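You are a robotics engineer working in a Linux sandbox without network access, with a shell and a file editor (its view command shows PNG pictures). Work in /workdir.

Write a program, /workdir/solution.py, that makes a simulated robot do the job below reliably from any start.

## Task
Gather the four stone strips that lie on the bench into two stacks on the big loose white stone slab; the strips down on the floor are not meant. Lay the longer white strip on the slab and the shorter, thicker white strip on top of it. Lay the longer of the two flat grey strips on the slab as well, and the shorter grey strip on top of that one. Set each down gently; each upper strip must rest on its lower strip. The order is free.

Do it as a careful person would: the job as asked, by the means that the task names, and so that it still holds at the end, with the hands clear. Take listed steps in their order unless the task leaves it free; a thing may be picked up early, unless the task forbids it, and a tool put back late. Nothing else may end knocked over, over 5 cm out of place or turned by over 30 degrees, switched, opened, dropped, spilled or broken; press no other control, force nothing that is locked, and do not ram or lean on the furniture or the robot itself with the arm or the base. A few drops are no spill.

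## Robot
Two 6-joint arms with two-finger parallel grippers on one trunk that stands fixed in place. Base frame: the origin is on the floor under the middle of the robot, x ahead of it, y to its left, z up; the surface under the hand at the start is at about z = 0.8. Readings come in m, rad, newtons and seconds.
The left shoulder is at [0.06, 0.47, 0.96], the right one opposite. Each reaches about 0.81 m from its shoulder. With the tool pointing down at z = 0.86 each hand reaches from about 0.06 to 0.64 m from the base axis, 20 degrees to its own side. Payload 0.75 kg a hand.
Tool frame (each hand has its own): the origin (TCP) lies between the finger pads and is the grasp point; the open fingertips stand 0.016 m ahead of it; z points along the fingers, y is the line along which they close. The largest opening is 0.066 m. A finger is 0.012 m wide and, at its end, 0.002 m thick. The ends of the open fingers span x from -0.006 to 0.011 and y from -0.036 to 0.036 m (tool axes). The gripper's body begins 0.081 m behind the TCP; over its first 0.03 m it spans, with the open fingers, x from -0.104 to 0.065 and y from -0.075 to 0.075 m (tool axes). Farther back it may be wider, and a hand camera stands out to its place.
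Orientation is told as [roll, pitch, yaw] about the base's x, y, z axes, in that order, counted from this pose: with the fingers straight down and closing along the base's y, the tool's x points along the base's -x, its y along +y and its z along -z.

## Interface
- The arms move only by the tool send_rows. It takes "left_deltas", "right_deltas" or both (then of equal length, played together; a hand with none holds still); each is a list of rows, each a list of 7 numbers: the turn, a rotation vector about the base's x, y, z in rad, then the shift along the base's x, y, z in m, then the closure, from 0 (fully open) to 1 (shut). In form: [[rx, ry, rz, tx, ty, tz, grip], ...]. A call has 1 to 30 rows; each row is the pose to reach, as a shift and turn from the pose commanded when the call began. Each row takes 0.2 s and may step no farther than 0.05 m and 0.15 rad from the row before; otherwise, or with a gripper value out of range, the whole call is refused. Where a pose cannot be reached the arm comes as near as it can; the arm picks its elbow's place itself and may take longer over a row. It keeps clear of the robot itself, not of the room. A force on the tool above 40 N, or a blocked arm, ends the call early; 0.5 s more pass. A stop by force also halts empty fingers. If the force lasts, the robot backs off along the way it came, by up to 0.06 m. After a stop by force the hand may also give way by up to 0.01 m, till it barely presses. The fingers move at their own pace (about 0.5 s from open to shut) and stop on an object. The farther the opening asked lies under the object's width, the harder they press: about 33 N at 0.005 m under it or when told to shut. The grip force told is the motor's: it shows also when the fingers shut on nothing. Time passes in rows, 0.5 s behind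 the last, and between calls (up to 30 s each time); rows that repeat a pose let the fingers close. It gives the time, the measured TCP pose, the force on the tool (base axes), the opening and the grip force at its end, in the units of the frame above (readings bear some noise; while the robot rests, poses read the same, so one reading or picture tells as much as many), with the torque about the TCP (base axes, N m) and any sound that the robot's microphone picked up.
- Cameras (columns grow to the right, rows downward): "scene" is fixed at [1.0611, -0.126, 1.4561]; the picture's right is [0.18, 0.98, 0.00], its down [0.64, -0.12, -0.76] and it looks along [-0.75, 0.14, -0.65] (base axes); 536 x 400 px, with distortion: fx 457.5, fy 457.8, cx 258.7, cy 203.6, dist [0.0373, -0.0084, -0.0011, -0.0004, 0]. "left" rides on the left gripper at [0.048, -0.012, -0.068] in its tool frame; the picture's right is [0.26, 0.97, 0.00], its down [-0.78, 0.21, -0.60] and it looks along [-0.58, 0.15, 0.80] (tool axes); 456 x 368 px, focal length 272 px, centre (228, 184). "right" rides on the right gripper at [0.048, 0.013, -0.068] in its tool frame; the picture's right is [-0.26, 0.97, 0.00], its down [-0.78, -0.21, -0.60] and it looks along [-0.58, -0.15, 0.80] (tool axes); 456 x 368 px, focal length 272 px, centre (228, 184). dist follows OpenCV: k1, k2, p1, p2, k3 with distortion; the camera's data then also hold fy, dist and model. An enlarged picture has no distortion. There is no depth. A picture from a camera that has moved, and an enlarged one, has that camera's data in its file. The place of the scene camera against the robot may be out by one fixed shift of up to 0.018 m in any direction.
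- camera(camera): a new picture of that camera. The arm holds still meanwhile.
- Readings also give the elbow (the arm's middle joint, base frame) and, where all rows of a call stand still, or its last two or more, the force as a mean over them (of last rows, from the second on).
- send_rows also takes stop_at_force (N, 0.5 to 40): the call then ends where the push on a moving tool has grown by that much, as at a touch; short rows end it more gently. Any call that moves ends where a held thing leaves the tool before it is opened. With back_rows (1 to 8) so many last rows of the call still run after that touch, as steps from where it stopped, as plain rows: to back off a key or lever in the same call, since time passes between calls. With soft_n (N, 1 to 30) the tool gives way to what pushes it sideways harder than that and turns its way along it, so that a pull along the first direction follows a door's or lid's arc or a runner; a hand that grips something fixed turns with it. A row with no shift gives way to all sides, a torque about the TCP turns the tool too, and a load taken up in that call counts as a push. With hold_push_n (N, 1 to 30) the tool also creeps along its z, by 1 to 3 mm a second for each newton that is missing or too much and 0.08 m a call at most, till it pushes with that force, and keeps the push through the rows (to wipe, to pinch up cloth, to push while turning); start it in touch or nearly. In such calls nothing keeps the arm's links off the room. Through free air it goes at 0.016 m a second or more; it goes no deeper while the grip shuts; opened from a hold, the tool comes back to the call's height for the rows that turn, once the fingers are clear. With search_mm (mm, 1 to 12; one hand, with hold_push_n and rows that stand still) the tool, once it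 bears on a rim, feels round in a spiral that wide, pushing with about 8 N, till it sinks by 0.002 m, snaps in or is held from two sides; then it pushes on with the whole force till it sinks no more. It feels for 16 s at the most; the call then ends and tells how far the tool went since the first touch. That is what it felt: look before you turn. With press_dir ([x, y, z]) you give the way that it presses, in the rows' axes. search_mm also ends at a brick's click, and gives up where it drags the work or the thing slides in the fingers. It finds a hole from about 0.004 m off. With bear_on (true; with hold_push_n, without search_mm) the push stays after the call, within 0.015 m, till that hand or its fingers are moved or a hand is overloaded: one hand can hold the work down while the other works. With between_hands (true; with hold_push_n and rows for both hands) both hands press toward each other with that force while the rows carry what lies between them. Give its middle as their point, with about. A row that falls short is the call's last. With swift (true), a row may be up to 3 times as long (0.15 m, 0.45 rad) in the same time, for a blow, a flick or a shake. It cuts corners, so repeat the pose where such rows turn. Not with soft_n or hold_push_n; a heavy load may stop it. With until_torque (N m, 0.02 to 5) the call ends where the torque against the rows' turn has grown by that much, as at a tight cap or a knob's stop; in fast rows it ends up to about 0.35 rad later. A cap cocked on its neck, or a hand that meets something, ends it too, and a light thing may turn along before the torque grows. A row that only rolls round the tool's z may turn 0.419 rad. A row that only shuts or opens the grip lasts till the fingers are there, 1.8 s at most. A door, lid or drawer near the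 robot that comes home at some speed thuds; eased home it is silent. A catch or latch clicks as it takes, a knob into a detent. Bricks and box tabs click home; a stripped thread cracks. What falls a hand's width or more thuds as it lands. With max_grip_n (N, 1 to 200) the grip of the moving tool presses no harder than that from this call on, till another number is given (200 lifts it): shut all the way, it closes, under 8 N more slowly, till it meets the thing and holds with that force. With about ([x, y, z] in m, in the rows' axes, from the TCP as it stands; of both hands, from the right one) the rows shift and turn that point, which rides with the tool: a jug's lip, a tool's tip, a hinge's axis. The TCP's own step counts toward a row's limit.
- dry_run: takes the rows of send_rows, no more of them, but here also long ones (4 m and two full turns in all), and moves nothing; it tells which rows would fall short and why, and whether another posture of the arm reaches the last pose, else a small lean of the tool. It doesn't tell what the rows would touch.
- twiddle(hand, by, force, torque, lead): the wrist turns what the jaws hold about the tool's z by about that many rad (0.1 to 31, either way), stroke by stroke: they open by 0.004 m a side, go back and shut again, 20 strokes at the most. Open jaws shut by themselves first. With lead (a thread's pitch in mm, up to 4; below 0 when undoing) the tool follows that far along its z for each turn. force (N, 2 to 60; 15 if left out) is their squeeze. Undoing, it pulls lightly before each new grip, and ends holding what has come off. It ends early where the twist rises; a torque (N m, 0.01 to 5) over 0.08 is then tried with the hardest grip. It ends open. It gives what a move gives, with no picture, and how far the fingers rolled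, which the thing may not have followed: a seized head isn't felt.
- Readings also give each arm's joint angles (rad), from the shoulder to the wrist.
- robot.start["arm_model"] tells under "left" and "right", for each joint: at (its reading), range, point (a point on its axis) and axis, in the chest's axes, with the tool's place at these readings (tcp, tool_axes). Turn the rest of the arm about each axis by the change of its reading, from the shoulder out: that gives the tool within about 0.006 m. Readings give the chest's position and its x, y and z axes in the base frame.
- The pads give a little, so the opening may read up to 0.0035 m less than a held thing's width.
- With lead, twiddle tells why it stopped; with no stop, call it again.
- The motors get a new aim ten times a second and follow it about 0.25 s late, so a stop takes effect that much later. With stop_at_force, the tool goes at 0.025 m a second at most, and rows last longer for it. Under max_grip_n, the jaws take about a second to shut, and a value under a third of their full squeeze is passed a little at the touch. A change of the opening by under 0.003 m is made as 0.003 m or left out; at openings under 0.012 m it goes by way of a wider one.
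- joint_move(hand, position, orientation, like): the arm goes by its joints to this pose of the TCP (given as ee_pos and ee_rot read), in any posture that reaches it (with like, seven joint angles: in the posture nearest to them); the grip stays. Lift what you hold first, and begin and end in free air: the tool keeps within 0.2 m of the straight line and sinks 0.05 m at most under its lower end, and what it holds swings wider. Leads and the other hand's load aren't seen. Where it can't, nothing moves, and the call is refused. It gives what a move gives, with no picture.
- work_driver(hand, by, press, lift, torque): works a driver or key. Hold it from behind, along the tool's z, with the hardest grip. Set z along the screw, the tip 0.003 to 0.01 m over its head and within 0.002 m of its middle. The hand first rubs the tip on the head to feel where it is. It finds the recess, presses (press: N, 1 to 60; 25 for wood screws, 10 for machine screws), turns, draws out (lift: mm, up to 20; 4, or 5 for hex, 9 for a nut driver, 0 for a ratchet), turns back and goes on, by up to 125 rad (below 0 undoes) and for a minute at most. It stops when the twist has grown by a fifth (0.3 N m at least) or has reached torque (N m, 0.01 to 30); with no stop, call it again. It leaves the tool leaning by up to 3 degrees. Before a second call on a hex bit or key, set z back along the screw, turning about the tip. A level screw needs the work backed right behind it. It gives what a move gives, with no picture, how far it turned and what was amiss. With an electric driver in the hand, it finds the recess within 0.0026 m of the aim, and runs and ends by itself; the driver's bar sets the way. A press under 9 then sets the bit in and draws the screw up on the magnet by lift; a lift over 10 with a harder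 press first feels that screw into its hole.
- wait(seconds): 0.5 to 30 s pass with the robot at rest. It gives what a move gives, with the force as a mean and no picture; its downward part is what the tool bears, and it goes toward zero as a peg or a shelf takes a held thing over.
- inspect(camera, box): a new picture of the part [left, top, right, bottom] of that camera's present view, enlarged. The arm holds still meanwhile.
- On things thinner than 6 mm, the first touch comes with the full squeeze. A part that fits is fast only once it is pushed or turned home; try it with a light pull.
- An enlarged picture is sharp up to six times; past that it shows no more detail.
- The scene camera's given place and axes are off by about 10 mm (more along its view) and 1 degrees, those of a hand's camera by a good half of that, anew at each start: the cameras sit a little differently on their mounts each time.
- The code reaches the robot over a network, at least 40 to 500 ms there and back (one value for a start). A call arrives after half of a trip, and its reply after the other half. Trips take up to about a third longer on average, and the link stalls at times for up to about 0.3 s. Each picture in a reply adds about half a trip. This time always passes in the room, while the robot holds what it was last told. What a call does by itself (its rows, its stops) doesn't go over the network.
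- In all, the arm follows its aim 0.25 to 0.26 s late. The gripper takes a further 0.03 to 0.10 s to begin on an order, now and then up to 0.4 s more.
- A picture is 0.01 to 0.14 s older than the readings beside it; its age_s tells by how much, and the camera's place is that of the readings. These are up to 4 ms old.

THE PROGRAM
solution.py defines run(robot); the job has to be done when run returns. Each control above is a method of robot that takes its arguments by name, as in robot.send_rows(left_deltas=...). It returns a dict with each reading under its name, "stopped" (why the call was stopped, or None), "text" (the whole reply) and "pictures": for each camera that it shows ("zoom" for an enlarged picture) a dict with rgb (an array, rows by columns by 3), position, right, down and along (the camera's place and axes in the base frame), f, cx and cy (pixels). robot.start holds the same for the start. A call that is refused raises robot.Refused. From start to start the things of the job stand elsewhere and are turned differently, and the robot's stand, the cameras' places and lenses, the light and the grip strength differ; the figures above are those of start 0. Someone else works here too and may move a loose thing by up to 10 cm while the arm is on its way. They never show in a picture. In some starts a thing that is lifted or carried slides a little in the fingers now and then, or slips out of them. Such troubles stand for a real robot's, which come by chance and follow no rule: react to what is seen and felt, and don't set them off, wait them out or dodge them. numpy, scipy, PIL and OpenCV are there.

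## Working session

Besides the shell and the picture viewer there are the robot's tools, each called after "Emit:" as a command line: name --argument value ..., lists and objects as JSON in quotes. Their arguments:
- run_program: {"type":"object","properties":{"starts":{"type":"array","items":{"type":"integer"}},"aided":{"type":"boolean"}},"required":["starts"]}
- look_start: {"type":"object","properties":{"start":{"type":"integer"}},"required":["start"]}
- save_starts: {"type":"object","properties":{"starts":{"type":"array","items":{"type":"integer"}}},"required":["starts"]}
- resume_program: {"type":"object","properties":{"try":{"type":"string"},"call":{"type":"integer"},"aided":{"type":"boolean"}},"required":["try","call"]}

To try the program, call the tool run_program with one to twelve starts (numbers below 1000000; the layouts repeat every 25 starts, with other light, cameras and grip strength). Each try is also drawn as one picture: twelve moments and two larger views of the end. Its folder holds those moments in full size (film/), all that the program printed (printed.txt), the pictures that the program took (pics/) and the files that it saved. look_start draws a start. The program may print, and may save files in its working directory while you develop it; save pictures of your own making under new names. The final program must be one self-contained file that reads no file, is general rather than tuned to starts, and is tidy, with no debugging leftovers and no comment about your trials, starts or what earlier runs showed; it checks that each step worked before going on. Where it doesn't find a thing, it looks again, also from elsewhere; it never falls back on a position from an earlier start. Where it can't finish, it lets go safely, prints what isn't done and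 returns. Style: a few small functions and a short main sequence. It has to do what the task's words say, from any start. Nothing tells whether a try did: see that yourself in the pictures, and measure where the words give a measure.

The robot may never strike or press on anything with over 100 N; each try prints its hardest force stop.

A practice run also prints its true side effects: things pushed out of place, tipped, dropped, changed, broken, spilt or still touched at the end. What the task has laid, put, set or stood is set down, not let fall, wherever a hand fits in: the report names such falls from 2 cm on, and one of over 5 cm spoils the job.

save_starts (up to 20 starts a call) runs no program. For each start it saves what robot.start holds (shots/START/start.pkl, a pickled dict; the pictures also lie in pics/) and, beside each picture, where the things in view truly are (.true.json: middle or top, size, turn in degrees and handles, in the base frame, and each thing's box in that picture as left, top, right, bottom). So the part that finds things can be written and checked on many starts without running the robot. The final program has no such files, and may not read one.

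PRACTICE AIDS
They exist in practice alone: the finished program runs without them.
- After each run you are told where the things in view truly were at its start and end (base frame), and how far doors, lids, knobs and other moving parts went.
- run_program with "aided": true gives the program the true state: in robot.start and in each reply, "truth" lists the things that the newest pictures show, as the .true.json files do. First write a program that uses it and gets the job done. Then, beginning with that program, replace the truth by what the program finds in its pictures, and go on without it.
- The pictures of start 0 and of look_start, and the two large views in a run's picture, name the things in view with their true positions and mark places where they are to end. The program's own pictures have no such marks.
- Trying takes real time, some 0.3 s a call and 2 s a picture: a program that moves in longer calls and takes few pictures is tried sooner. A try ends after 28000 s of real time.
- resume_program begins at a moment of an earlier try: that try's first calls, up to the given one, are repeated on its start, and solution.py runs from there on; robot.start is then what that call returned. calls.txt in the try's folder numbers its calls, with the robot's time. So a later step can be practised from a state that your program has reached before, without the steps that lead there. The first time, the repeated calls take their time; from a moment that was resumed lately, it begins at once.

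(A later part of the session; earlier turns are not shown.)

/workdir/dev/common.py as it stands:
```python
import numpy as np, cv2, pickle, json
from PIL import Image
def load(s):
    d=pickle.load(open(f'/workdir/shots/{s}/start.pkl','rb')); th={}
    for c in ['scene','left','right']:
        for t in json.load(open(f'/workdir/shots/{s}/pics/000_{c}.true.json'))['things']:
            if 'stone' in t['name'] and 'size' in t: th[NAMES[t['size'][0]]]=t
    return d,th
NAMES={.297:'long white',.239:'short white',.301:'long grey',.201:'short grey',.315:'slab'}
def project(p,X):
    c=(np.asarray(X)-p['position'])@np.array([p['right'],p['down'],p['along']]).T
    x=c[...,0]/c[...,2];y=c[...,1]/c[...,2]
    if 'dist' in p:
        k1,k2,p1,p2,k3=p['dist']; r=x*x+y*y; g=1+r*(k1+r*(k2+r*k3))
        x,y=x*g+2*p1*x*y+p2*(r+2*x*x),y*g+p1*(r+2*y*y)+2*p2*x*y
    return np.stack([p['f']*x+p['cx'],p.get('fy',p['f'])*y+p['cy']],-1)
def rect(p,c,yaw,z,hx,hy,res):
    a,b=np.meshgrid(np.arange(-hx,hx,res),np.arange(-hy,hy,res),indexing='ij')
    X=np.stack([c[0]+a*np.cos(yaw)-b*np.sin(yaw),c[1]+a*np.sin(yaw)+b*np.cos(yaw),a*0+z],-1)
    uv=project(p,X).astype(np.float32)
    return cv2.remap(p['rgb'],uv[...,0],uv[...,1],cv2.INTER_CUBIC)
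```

Emit:
run_program --starts '[0,16]' --aided true

```text
start 0: the program ran to its end; ended at 176 s after 147 calls; force stops 0; side effects: none; picture: runs/004_start0/film.png
truly, at the start (base frame, m): stone strip middle [0.441, 0.219, 0.81], turned 6.0 degrees; white stone slab middle [0.444, -0.022, 0.807], turned 169.0 degrees; stone strip middle [0.522, 0.31, 0.815], turned 7.0 degrees; broken stone strip middle [0.466, -0.249, 0.806], turned 10.0 degrees; broken stone strip middle [0.394, -0.345, 0.806], turned -177.0 degrees; spanner middle [0.665, 0.15, 0.804], turned 94.0 degrees; rubber stamp middle [0.45, -0.49, 0.839], turned 90.0 degrees
truly, at the end (base frame, m): stone strip middle [0.447, 0.023, 0.825], turned -10.0 degrees; white stone slab middle [0.444, -0.022, 0.807], turned 169.0 degrees; stone strip middle [0.448, 0.022, 0.85], turned -10.0 degrees; broken stone strip middle [0.467, -0.242, 0.806], turned 6.0 degrees; broken stone strip middle [0.469, -0.243, 0.818], turned -179.0 degrees; rubber stamp middle [0.45, -0.49, 0.839], turned 90.0 degrees
truly, parts that move: bench scale tare button slides from 0 (shut) to 2 (open) mm: -0 at the start, -0 to -0 on the way, -0 at the end
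    n=1 at [0.5201 0.3092 0.8526] err [-2.8 -1.8  1.3  0.2 -0.5 -1.2] F [3.7 0.3 5.5] 0.0496 
left touch     n=15 at [0.5189 0.3092 0.8177] err [-2.1 -6.8 -2.7 -1.  -0.5  7.9] F [-1.4  1.9  3.1] 0.0492 stopped in row 16 (left hand): the force on the tool changed by as much as was asked; the commanded pose now lies on the row's line, as far along as the tool got
  ground 0.8058823069638534
left ease      n=1 at [0.5181 0.3089 0.82  ] err [-0.7  5.5  4.8 -0.8 -0.3  0.3] F [-11.3   4.   -2.1] 0.0496 
left close width 0.0256 32.8 moved [0.2 0.5 1.5] 
     truth short white [0.522, 0.309, 0.816] 7.0 0 [0.8, 0.831]
left lift      n=5 at [0.5204 0.3082 0.8691] err [ 1.2  6.7 -0.8  0.5 -1.5 -3.9] F [  6.8  -3.3 -12.8] 0.0256 
left lift2     n=1 at [0.5197 0.3098 0.8731] err [-0.4  3.5 -0.2 -0.2  0.1  0.1] F [22.1 -9.1 -8.8] 0.0256 
     truth short white [0.524, 0.31, 0.867] 7.0 0 [0.852, 0.883]
left mid       n=6 at [0.4835 0.1681 0.878 ] err [  1.9 -15.4  -2.2   1.1   1.2   5. ] F [-17.   13.8  -4.8] 0.0258 
left beside    n=5 at [0.4538 0.0692 0.8698] err [ 6.9 -0.7  0.7  1.   1.5 -3.2] F [-17.8  20.9  -4.6] 0.0256 
     truth short white [0.457, 0.067, 0.86] -9.0 1 [0.845, 0.876]
left above     n=2 at [0.4452 0.0232 0.8679] err [ 4.8  4.8  2.2  0.3 -0.2 -5.1] F [-19.1  25.5  -6.4] 0.0256 
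left above2    n=1 at [0.4442 0.0237 0.8678] err [10.9 10.8  3.  -0.7  0.3 -5.2] F [ 7.  -7.1 -6.4] 0.0256 
     truth short white [0.448, 0.022, 0.859] -9.0 1 [0.842, 0.876]
left near      n=1 at [0.4441 0.0234 0.8611] err [ 7.   5.4 -0.4 -0.8  0.  -4.9] F [ 19.7 -25.5  -6.2] 0.0256 
left set       n=8 at [0.4442 0.0238 0.8589] err [ 4.9 -0.3 -2.6 -0.7  0.4 11.9] F [ 3.1 -2.8  1.5] 0.0256 stopped in row 3 (left hand): the force on the tool changed by as much as was asked; the commanded pose now lies on the row's line, as far along as the tool got
     truth short white [0.448, 0.022, 0.85] -10.0 0 [0.835, 0.865]
left open width 0.0456 0.1 moved [ 0.1  0.  -0.1] 
left clear     n=5 at [0.446  0.0195 0.9279] err [-8.3 -7.1 -1.7  1.7 -4.3  9.1] F [-3.   3.4 -8.8] 0.0456 
left wide width 0.0656 0.0 moved [-0.3 -0.5  1.5] 
     truth short white [0.448, 0.022, 0.85] -10.0 0 [0.835, 0.865]
left after     n=7 at [0.3311 0.0413 1.029 ] err [ 8.7 -8.6  7.6  2.3 -2.5  4. ] F [  7.8 -11.5  -0.8] 0.0656 
left park      n=11 at [0.1957 0.2811 1.0674] err [-20.  -21.    1.8  -4.3   1.1  17.4] F [  6.4 -10.    5. ] 0.0656 
     truth short white [0.448, 0.022, 0.85] -10.0 0 [0.835, 0.865]

start 16: the program ran to its end; ended at 162 s after 147 calls; force stops 0; side effects: none; picture: runs/004_start16/film.png
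truly, at the start (base frame, m): stone strip middle [0.52, 0.292, 0.81], turned -4.0 degrees; white stone slab middle [0.496, 0.08, 0.807], turned -14.0 degrees; stone strip middle [0.408, 0.442, 0.815], turned -43.0 degrees; broken stone strip middle [0.58, -0.161, 0.806], turned 2.0 degrees; broken stone strip middle [0.428, -0.309, 0.806], turned -80.0 degrees; rubber stamp middle [0.5, -0.44, 0.839], turned 90.0 degrees; spanner middle [0.715, 0.2, 0.804], turned 94.0 degrees
truly, at the end (base frame, m): stone strip middle [0.52, 0.292, 0.81], turned -4.0 degrees; white stone slab middle [0.496, 0.08, 0.807], turned -14.0 degrees; stone strip middle [0.519, 0.291, 0.835], turned -4.0 degrees; broken stone strip middle [0.582, -0.144, 0.806], turned 2.0 degrees; broken stone strip middle [0.428, -0.309, 0.806], turned -80.0 degrees; rubber stamp middle [0.5, -0.44, 0.839], turned 90.0 degrees
truly, parts that move: bench scale tare button slides from 0 (shut) to 2 (open) mm: -0 at the start, -0 to -0 on the way, -0 at the end; spray bottle trigger turns from 0 (shut) to 20 (open) degrees: -0 at the start, -0 to -0 on the way, -0 at the end
 0.83]
lean 0.0
left near      n=1 at [0.407  0.4418 0.8522] err [ 0.5  5.  -5.5 -1.  -0.2 -1.8] F [ 2.4 -1.2  6.2] 0.05 
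left touch     n=15 at [0.4059 0.443  0.8167] err [-0.1  2.8  8.5 -2.1  1.   6.7] F [-2.1  0.9  2.3] 0.0502 stopped in row 16 (left hand): the force on the tool changed by as much as was asked; the commanded pose now lies on the row's line, as far along as the tool got
  ground 0.8047
left ease      n=1 at [0.406  0.4429 0.8241] err [ 0.2 -4.2  1.5  0.1 -0.1  5.4] F [ 2.9 -0.3 -8.9] 0.05 
left close width 0.0258 33.2 moved [0.6 0.2 0.7] 
     truth short white [0.408, 0.442, 0.815] -43.0 0 [0.8, 0.83]
left lift      n=5 at [0.4109 0.4411 0.8777] err [-0.  -0.   8.5  2.9 -0.9  1.6] F [  1.6   1.6 -15.7] 0.0258 
left lift2     n=1 at [0.4112 0.4405 0.8792] err [ 0.1 -2.8  7.5  3.2 -1.5  3.1] F [17.3 -1.5 -8.2] 0.0258 
     truth short white [0.412, 0.44, 0.87] -43.0 0 [0.854, 0.885]
left mid       n=4 at [0.4628 0.3652 0.8751] err [ 3.4  3.6 -6.5 -1.2 -1.8 -1. ] F [-14.2   3.8  -5. ] 0.0256 
left beside    n=8 at [0.5218 0.3361 0.8699] err [ 17.5   5.7 -12.2  -1.3  -0.8  -6.2] F [-19.    6.4  -5.4] 0.0256 
     truth short white [0.523, 0.335, 0.86] -4.0 0 [0.845, 0.875]
left above     n=2 at [0.518  0.2901 0.8701] err [16.8 10.8 -5.3 -2.  -1.9 -6. ] F [-19.5   8.4  -5.2] 0.0256 
left above2    n=1 at [0.5188 0.2901 0.8702] err [ 0.9 14.   5.8 -1.2 -1.9 -5.9] F [15.8 -6.3 -5.8] 0.0256 
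     truth short white [0.52, 0.288, 0.86] -3.0 1 [0.844, 0.877]
left near      n=2 at [0.5192 0.2911 0.8538] err [ 0.4  5.  -2.2 -0.8 -0.9 -1.3] F [ 1.7 -1.2  0.4] 0.0256 
left set       n=9 at [0.5187 0.2926 0.8449] err [ 0.5  7.  -5.2 -1.3  0.6  8.8] F [-3.6  1.7 -2. ] 0.0256 stopped in row 7 (left hand): the force on the tool changed by as much as was asked; the commanded pose now lies on the row's line, as far along as the tool got
     truth short white [0.52, 0.291, 0.835] -4.0 0 [0.82, 0.85]
left open width 0.0458 0.0 moved [-0.1  0.7  0.1] 
left clear     n=5 at [0.524  0.2907 0.9147] err [ -8.4 -20.5   3.7   5.4  -2.6   9.7] F [-1.7  0.1 -7.9] 0.0458 
left wide width 0.0657 0.2 moved [-0.1  0.8  0.5] 
     truth short white [0.519, 0.291, 0.835] -4.0 0 [0.82, 0.85]
left after     n=7 at [0.4046 0.2963 1.0225] err [ -8.2 -17.5  -0.2   4.3  -4.1  12.5] F [14.4 -6.   1.7] 0.0657 
left park      n=9 at [0.1982 0.2817 1.0559] err [-0.  -7.  -0.  -1.8  1.7  5.9] F [ 7.3 -7.9  4.8] 0.0657 
     truth short white [0.519, 0.291, 0.835] -4.0 0 [0.82, 0.85]
```

```bash
cd /workdir; cut -c1-230 runs/004_start0/printed.txt | head -90; echo; cut -c1-230 runs/004_start16/printed.txt | head -40
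```

```text
left park      n=8 at [0.1993 0.2808 1.0545] err [-4.  -5.  -0.  -0.7  0.8  4.5] F [ 7.7 -9.8  5.1] 0.066 
right park      n=8 at [ 0.1994 -0.2801  1.0549] err [ 5.  -2.   0.  -0.6 -0.1  4.9] F [9.7 9.1 4.3] 0.066 
right over      n=7 at [ 0.3352 -0.2746  0.9875] err [-6.1 17.2 -1.5 -2.3 -2.9 -2.5] F [-12.3  -6.   -3.2] 0.066 
right pre width 0.058 0.2 moved [ 2.1  0.7 -0.5] 
right hover     n=8 at [ 0.461  -0.2531  0.845 ] err [-4.8 15.4  7.5 -5.  -4.1 -4. ] F [-15.5  -6.5   2. ] 0.058 
right hover2    n=1 at [ 0.4673 -0.2498  0.8471] err [ 5.8 -4.1 -1.5  1.3 -0.8 -1.9] F [-13.9  -8.7   2.3] 0.058 
     truth long grey [0.466, -0.249, 0.806] 10.0 0 [0.8, 0.812]
lean 0.0
right near      n=1 at [ 0.4669 -0.2484  0.8355] err [ 3.5 -8.5 -1.5  0.9  0.6 -0.5] F [3.6 1.4 6.8] 0.058 
right touch     n=9 at [ 0.4655 -0.2487  0.8163] err [-2.2 -4.5  7.5 -0.5  0.3  6.3] F [-4.6 -2.1 -1. ] 0.058 stopped in row 10 (right hand): the force on the tool changed by as much as was asked; the commanded pose now lies on th
  ground 0.8043
right ease      n=1 at [ 0.4674 -0.2465  0.8254] err [-0.  -0.  -1.5  1.9  2.2  7.1] F [-2.6 -0.1 -9.7] 0.058 
right close width 0.0336 33.1 moved [ 0.7 -0.3  0.8] 
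     truth long grey [0.467, -0.247, 0.806] 7.0 1 [0.8, 0.813]
right lift      n=4 at [ 0.47   -0.246   0.8305] err [  4.8  -4.2  -7.5   4.    3.  -34.9] F [4.6 2.  0.6] 0.0 stopped in row 1 (right hand): the held thing left the tool; the commanded pose is now the measured one
right lift2     n=3 at [ 0.4657 -0.248   0.8616] err [-0.9  4.9 -0.5 -0.3  1.  -3.8] F [-1.4  0.1 -9. ] 0.0 
     truth long grey [0.467, -0.242, 0.806] 6.0 0 [0.8, 0.812]
right mid       n=4 at [ 0.4511 -0.1586  0.865 ] err [-3.6 -2.7  0.5  0.4 -1.  -0.4] F [-16.7 -13.8  -1.1] 0.0 
right beside    n=5 at [ 0.4272 -0.1116  0.8662] err [-10.8  -3.    5.    0.4  -1.3   0.8] F [-15.2 -15.9   0.4] 0.0 
     truth long grey [0.467, -0.242, 0.806] 6.0 0 [0.8, 0.812]
right above     n=2 at [ 0.4348 -0.0663  0.8642] err [-12.1  -4.8   1.9  -0.6  -0.1  -1.2] F [-18.6 -20.5  -2.2] 0.0 
right above2    n=1 at [ 0.4342 -0.0652  0.8643] err [-1.2  9.4 -0.  -1.2  1.  -1.1] F [ 3.8  4.7 -3.4] 0.0 
     truth long grey [0.467, -0.242, 0.806] 6.0 0 [0.8, 0.812]
right near      n=2 at [ 0.4351 -0.0651  0.8509] err [ 2.1  5.7 -0.  -0.3  1.1 -0.5] F [4.  5.4 6.8] 0.0 
right set       n=10 at [ 0.4328 -0.0692  0.8403] err [-12.6  13.6   2.1  -2.6  -3.    7.9] F [-13.4 -14.5  -2.8] 0.0 stopped in row 6 (right hand): the force on the tool changed by as much as was asked; the commanded pose now lie
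     truth long grey [0.467, -0.242, 0.806] 6.0 0 [0.8, 0.812]
right open width 0.0544 0.1 moved [ 0.1 -0.3  1.4] 
right clear     n=4 at [ 0.4367 -0.0644  0.9084] err [ 4.3 -3.9 -1.   3.8  5.1  6.7] F [-2.  -0.5 -9.1] 0.0544 
right wide width 0.066 0.0 moved [0.2 0.4 1.8] 
     truth long grey [0.467, -0.242, 0.806] 6.0 0 [0.8, 0.812]
right after     n=7 at [ 0.3193 -0.0378  1.0132] err [ 5.3 -9.2  0.   1.7  5.5  8.2] F [ 3.3  2.5 -7.1] 0.066 
right park      n=11 at [ 0.1973 -0.2784  1.0676] err [33.  -9.   0.1 -2.7  1.6 17.6] F [ 6.4 10.8  5.6] 0.066 
     truth long grey [0.467, -0.242, 0.806] 6.0 0 [0.8, 0.812]
right over      n=7 at [ 0.3097 -0.3534  0.9918] err [11.4 12.6 -1.4 -3.9 -4.2  1.8] F [-11.3  -5.1  -4.7] 0.066 
right pre width 0.044 0.0 moved [ 1.6 -0.2  0.2] 
right hover     n=7 at [ 0.3911 -0.3475  0.8474] err [-0.5  9.  -1.4 -2.9 -2.5 -1.6] F [-12.9  -3.3   2.6] 0.044 
right hover2    n=1 at [ 0.3953 -0.3466  0.8482] err [-1.9 -2.1  3.6  1.3 -1.6 -0.8] F [-12.1  -5.7   1.6] 0.044 
     truth short grey [0.394, -0.345, 0.806] -177.0 0 [0.8, 0.812]
lean 0.0
right near      n=1 at [ 0.3924 -0.3452  0.8353] err [-2.  -0.1  3.6 -1.6 -0.2 -0.7] F [3.3 0.9 6.2] 0.044 
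right touch     n=9 at [ 0.3922 -0.3458  0.8162] err [ 1.9  1.1 -7.4 -1.8 -0.8  6.2] F [2.8 1.2 1.9] 0.044 stopped in row 10 (right hand): the force on the tool changed by as much as was asked; the commanded pose now lies on the r
  ground 0.8042
right ease      n=1 at [ 0.3912 -0.346   0.8231] err [ 2.9  2.2  6.6 -1.  -0.2  4.9] F [ 6.5  2.6 -9.4] 0.044 
right close width 0.0194 33.0 moved [1.1 0.1 1.2] 
     truth short grey [0.394, -0.346, 0.806] -179.0 0 [0.8, 0.812]
right lift      n=4 at [ 0.3976 -0.3427  0.8665] err [  2.7 -11.9   8.7   3.6   2.3   3.4] F [  0.4  -1.3 -12.2] 0.0194 
right lift2     n=1 at [ 0.3964 -0.3439  0.8659] err [ 1.1 -1.9  1.6  2.4  1.1  2.8] F [1.2 2.  4. ] 0.0194 
     truth short grey [0.398, -0.343, 0.848] -179.0 0 [0.841, 0.854]
right mid       n=3 at [ 0.4285 -0.295   0.8618] err [-4.3  4.8  1.7 -2.  -1.5 -1.3] F [-15.3  -8.5  -1.3] 0.0194 
right beside    n=2 at [ 0.4708 -0.2859  0.8619] err [-2.3  2.8 -3.7 -0.9  0.9 -1.2] F [-17.9  -7.3  -2.6] 0.0192 
     truth short grey [0.473, -0.285, 0.842] -177.0 2 [0.834, 0.851]
right above     n=2 at [ 0.4682 -0.2415  0.8632] err [-3.3  2.7 -3.7  1.2  0.5  0.1] F [3.4 2.  0.9] 0.0 stopped in row 3 (right hand): the held thing left the tool; the commanded pose is now the measured one
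right above2    n=1 at [ 0.4665 -0.2423  0.8602] err [-3.5  4.7  0.3 -0.5 -0.3 -2.9] F [18.2 10.6 -2.4] 0.0 
     truth short grey [0.468, -0.242, 0.818] -179.0 0 [0.812, 0.824]
right near      n=2 at [ 0.4663 -0.2426  0.8467] err [ 0.1 -1.  -0.7 -0.7 -0.6  0.6] F [3.7 2.  5.7] 0.0 
right set       n=10 at [ 0.4653 -0.243   0.8393] err [ 0.1 -1.  -1.7 -1.7 -1.  12.2] F [-0.3  0.9  0.3] 0.0 stopped in row 7 (right hand): the force on the tool changed by as much as was asked; the commanded pose now lies on the 
     truth short grey [0.469, -0.242, 0.818] -179.0 0 [0.812, 0.824]
right open width 0.04 0.0 moved [0.1 0.3 0.3] 
right clear     n=4 at [ 0.4706 -0.2394  0.9061] err [  6.4 -13.4  -1.7   5.2   3.3   6.5] F [ -1.    0.  -10.1] 0.04 
right wide width 0.066 0.1 moved [0.3 0.1 1.4] 
     truth short grey [0.469, -0.243, 0.818] -179.0 0 [0.812, 0.824]
right after     n=7 at [ 0.3511 -0.2525  1.0118] err [ 3.  -9.7  0.3  3.4  2.   9.8] F [14.4  9.5  2.1] 0.066 
right park      n=7 at [ 0.1991 -0.2822  1.0545] err [-3.  -7.  -0.  -0.9 -2.2  4.5] F [8.2 8.7 4. ] 0.066 
     truth short grey [0.469, -0.243, 0.818] -179.0 0 [0.812, 0.824]
left over      n=7 at [0.3126 0.2082 0.9833] err [15.3 16.7  3.2 -0.6  2.6 -6.7] F [-10.   10.6  -3. ] 0.066 
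left pre width 0.058 0.0 moved [ 1.6 -1.3  0.5] 
left hover     n=8 at [0.4366 0.222  0.8496] err [ 7.8 11.4 -5.2 -2.3  3.2 -7.2] F [-13.4   8.6   2. ] 0.058 
left hover2    n=1 at [0.4405 0.2189 0.8539] err [ 1.8  1.7  0.6  1.6  0.1 -2.9] F [-1.3  2.3 -9.5] 0.058 
     truth long white [0.441, 0.219, 0.81] 6.0 0 [0.8, 0.82]
lean 10.0
left near      n=1 at [0.4388 0.2188 0.8445] err [ 0.2 -1.5  3.3 -0.1  0.   0.7] F [ 2.7 -2.2  5.8] 0.058 
left touch     n=12 at [0.4391 0.2186 0.8172] err [ 0.4 -3.4  0.3  0.2 -0.2  7.4] F [-3.7  2.7  0.3] 0.058 stopped in row 13 (left hand): the force on the tool changed by as much as was asked; the commanded pose now lies on the ro
  ground 0.8053823069638535
left ease      n=1 at [0.4424 0.215  0.826 ] err [-12.2 -15.8   0.7   3.3  -3.6   6.8] F [-0.9  0.8 -9.6] 0.058 
left close width 0.0336 32.6 moved [0.2 0.7 1.6] 
     truth long white [0.442, 0.214, 0.811] 6.0 1 [0.8, 0.821]
left lift      n=5 at [0.4421 0.2166 0.8744] err [ 3.  -0.2 -3.2  3.2 -2.2 -3.6] F [  1.1  -0.2 -16.2] 0.0336 
left lift2     n=1 at [0.4422 0.2151 0.8819] err [-10.   -8.6  -1.7   3.3  -3.7   3.9] F [ 16.4 -13.  -10.3] 0.0336 
     truth long white [0.441, 0.214, 0.865] 6.0 0 [0.855, 0.876]
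left mid       n=4 at [0.4443 0.1209 0.8796] err [  1.1 -10.4   0.3  -0.4  -0.1   1.6] F [-15.6  18.3  -5.2] 0.0336 
left beside    n=4 at [0.458  0.066  0.8752] err [-3.2  9.3  4.1 -1.1 -0.7 -2.8] F [-16.6  20.1  -5. ] 0.0336 
     truth long white [0.456, 0.065, 0.859] -10.0 1 [0.846, 0.872]
left above     n=2 at [0.4503 0.0218 0.8735] err [ 5.9  4.5 -5.2 -0.2 -0.8 -4.5] F [-21.4  26.7  -7.4] 0.0338 
left above2    n=1 at [0.4508 0.0215 0.8699] err [ 5.5  2.5  0.8  0.3 -1.1 -8.1] F [ 21.4 -26.1  -4.8] 0.0336 
     truth long white [0.449, 0.021, 0.849] -10.0 1 [0.837, 0.861]
left near      n=3 at [0.4488 0.0228 0.8492] err [ 0.3  1.5 -0.  -1.7  0.2 -2.8] F [ 7.1 -9.6 -0.2] 0.0336 
left set       n=9 at [0.4486 0.0236 0.8458] err [ 0.3  1.5  3.  -1.9  1.  12.8] F [ 5.3 -8.1  1.6] 0.0336 stopped in row 4 (left hand): the force on the tool changed by as much as was asked; the commanded pose now lies on the row
     truth long white [0.447, 0.023, 0.825] -10.0 0 [0.815, 0.835]
left open width 0.0536 0.1 moved [ 0.1  0.1 -0.1] 
left clear     n=4 at [0.4517 0.02   0.9134] err [-5.9 -9.5 -0.7  3.  -3.7  7.7] F [-2.2  1.6 -7.3] 0.0536 

left park      n=8 at [0.1988 0.2791 1.0548] err [ 0.  -2.   2.  -1.2 -0.9  4.8] F [ 7.5 -8.5  3.5] 0.0659 
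right park      n=10 at [ 0.1978 -0.2796  1.0564] err [ 4.  -4.   0.  -2.2  0.4  6.4] F [7.4 9.2 4.2] 0.0659 
right over      n=12 at [ 0.4496 -0.1679  0.9825] err [-5.7 20.8  0.1  0.  -2.3 -7.5] F [-17.1 -12.8  -6. ] 0.0659 
right pre width 0.058 0.0 moved [ 0.9  0.6 -0.2] 
right hover     n=8 at [ 0.5673 -0.1658  0.8371] err [-6.2 20.9 -2.3 -5.  -4.5 -9.1] F [1.7 2.5 4.9] 0.058 
right hover2    n=1 at [ 0.5696 -0.1635  0.8397] err [-9.5  7.7  4.4 -2.7 -2.2 -6.5] F [-1.3 -2.8 -7.2] 0.058 
     truth long grey [0.58, -0.161, 0.806] 2.0 0 [0.8, 0.812]
lean 40.0
right near      n=1 at [ 0.573  -0.1607  0.8337] err [ 5.6 -6.7 -0.4  0.7  0.6  0.5] F [-10.5  -9.3   5.3] 0.058 
right touch     n=9 at [ 0.5712 -0.1611  0.8302] err [ 5.6 -6.7  1.6 -1.1  0.2 23. ] F [-8.3 -7.8 -0.1] 0.058 stopped in row 3 (right hand): the force on the tool changed by as much as was asked; the commanded pose now lies on the
  ground 0.8210074666825723
right ease      n=1 at [ 0.5689 -0.1626  0.8286] err [-9.7 11.8  2.4 -2.3 -1.5 -3.6] F [-8.3 -6.7 -2.6] 0.058 
right close width 0.0 25.4 moved [ 1.7 -1.2  2. ] 
     truth long grey [0.582, -0.144, 0.806] 2.0 0 [0.8, 0.812]
right lift      n=4 at [ 0.5749 -0.16    0.8713] err [-7.   1.9  3.3  2.6  1.3  2.7] F [ 1.4 -1.  -9.2] 0.0 
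right lift2     n=1 at [ 0.5745 -0.1597  0.8736] err [ 5.6 -6.7 -2.4  2.2  1.6  5. ] F [18. 13. -6.] 0.0 
     truth long grey [0.582, -0.144, 0.806] 2.0 0 [0.8, 0.812]
right mid       n=5 at [ 0.5267 -0.0603  0.8742] err [  5.8 -15.7  -4.4   1.6   0.2   5.6] F [-12.2 -16.8   1.9] 0.0 
right beside    n=4 at [ 0.4655 -0.0056  0.869 ] err [-6.1 -2.5  7.8 -1.2 -0.1  0.4] F [-13.5 -24.5   0.4] 0.0 
     truth long grey [0.582, -0.144, 0.806] 2.0 0 [0.8, 0.812]
right above     n=2 at [0.4707 0.0265 0.8608] err [-14.5  -1.5  -3.3  -6.9 -11.7  -7.8] F [ -5.9 -11.5   1.8] 0.0 
right above2    n=1 at [0.4735 0.0295 0.8701] err [ 6.5 -8.7  3.4 -4.1 -8.7  1.5] F [-5.5 -9.1  2.7] 0.0 
     truth long grey [0.582, -0.144, 0.806] 2.0 0 [0.8, 0.812]
right near      n=3 at [0.474  0.0315 0.8786] err [ 20.  -14.3   4.7  -3.6  -6.7  24. ] F [-3.7 -7.2  2.2] 0.0 
right set       n=22 at [0.471  0.0273 0.8398] err [-13.    8.4   5.2  -6.6 -10.9   4.2] F [13.5 26.5 -6.5] 0.0 stopped in row 3 (right hand): the force on the tool changed by as much as was asked; the commanded pose now lies on t
     truth long grey [0.582, -0.144, 0.806] 2.0 0 [0.8, 0.812]
right open width 0.054 0.1 moved [-0.8 -1.1  1. ] 
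right clear     n=5 at [0.473  0.0289 0.8874] err [ 19.  -12.   -2.6   2.8   2.7 -13.4] F [ 2.8  6.4 -2.5] 0.054 
right wide width 0.0659 0.1 moved [-0.4 -0.5 -2. ] 
     truth long grey [0.582, -0.144, 0.806] 2.0 0 [0.8, 0.812]
right after     n=8 at [0.4671 0.0291 0.8862] err [-153.2 -652.3    4.3   98.4  -36.3 -118.8] F [ 3.8  2.3 -7.3] 0.0659 
right park      n=18 at [ 0.2094 -0.2746  1.0915] err [ 44.6 -18.9 -39.6   9.4   5.4  41.5] F [6.3 9.  4.7] 0.0659 
     truth long grey [0.582, -0.144, 0.806] 2.0 0 [0.8, 0.812]
right over      n=16 at [ 0.4086 -0.2346  0.9913] err [-8.4  7.7 -5.8 -5.4 -4.9  1.3] F [-13.3  -9.   -2.7] 0.0659 
right pre width 0.0441 0.0 moved [2.  0.6 0.1] 
right hover     n=7 at [ 0.4217 -0.3077  0.8472] err [-1.4  8.3 -2.8 -5.6 -2.7 -1.1] F [1.6 2.3 5.1] 0.0441 
right hover2    n=1 at [ 0.4229 -0.3096  0.8442] err [-14.1  10.8   0.4  -4.4  -4.6  -4.1] F [-12.5  -8.3   0.9] 0.0441 
     truth short grey [0.428, -0.309, 0.806] -80.0 0 [0.8, 0.812]
lean 20.0
right near      n=1 at [ 0.4282 -0.3049  0.8356] err [ 2.5 -8.1 -0.7  0.9  0.1  0.3] F [-10.2  -5.3   3.7] 0.0441 
```

View /workdir/runs/004_start0/film.png

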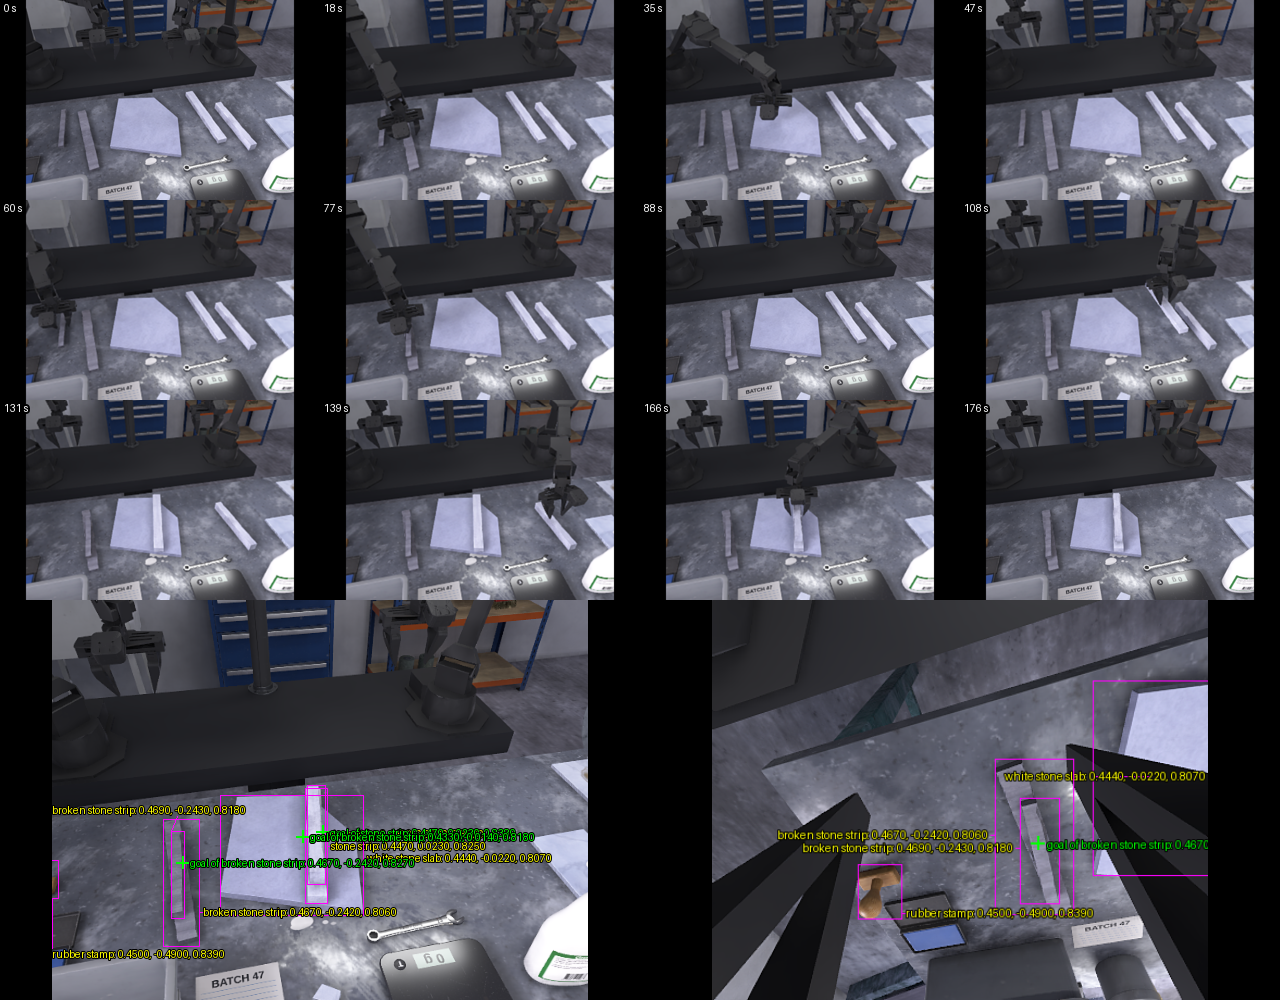

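```bash
cd /workdir/dev; cat > sheet.py <<'EOF'
import pickle,sys,cv2,numpy as np
from PIL import Image
def sheet(ims,path,cols=4,size=(456,368)):
    rows=(len(ims)+cols-1)//cols
    W=np.zeros((rows*size[1],cols*size[0],3),np.uint8)
    for i,(im,tag) in enumerate(ims):
        im=cv2.resize(np.ascontiguousarray(im),size,interpolation=cv2.INTER_AREA)
        cv2.putText(im,tag,(4,14),cv2.FONT_HERSHEY_SIMPLEX,.45,(255,255,0),1,cv2.LINE_AA)
        W[(i//cols)*size[1]:(i//cols+1)*size[1],(i%cols)*size[0]:(i%cols+1)*size[0]]=im
    Image.fromarray(W).save(path)
if __name__=='__main__':
    L=pickle.load(open(f'../runs/{sys.argv[1]}/log.pkl','rb'))
    ims=[(p['rgb'],e[1]+' '+c) for e in L for c,p in e[3].get('pictures',{}).items() if sys.argv[2] in e[1]]
    sheet(ims,sys.argv[3])
EOF
python3 sheet.py 004_start0 'short white' /tmp/a.png
python3 -c "
from common import *
from sheet import sheet
ims=[(load(s)[0]['pictures']['right']['rgb'],str(s)) for s in range(20)]
sheet(ims,'/tmp/b.png',5,(365,294))"
```

```text
(no output)
```

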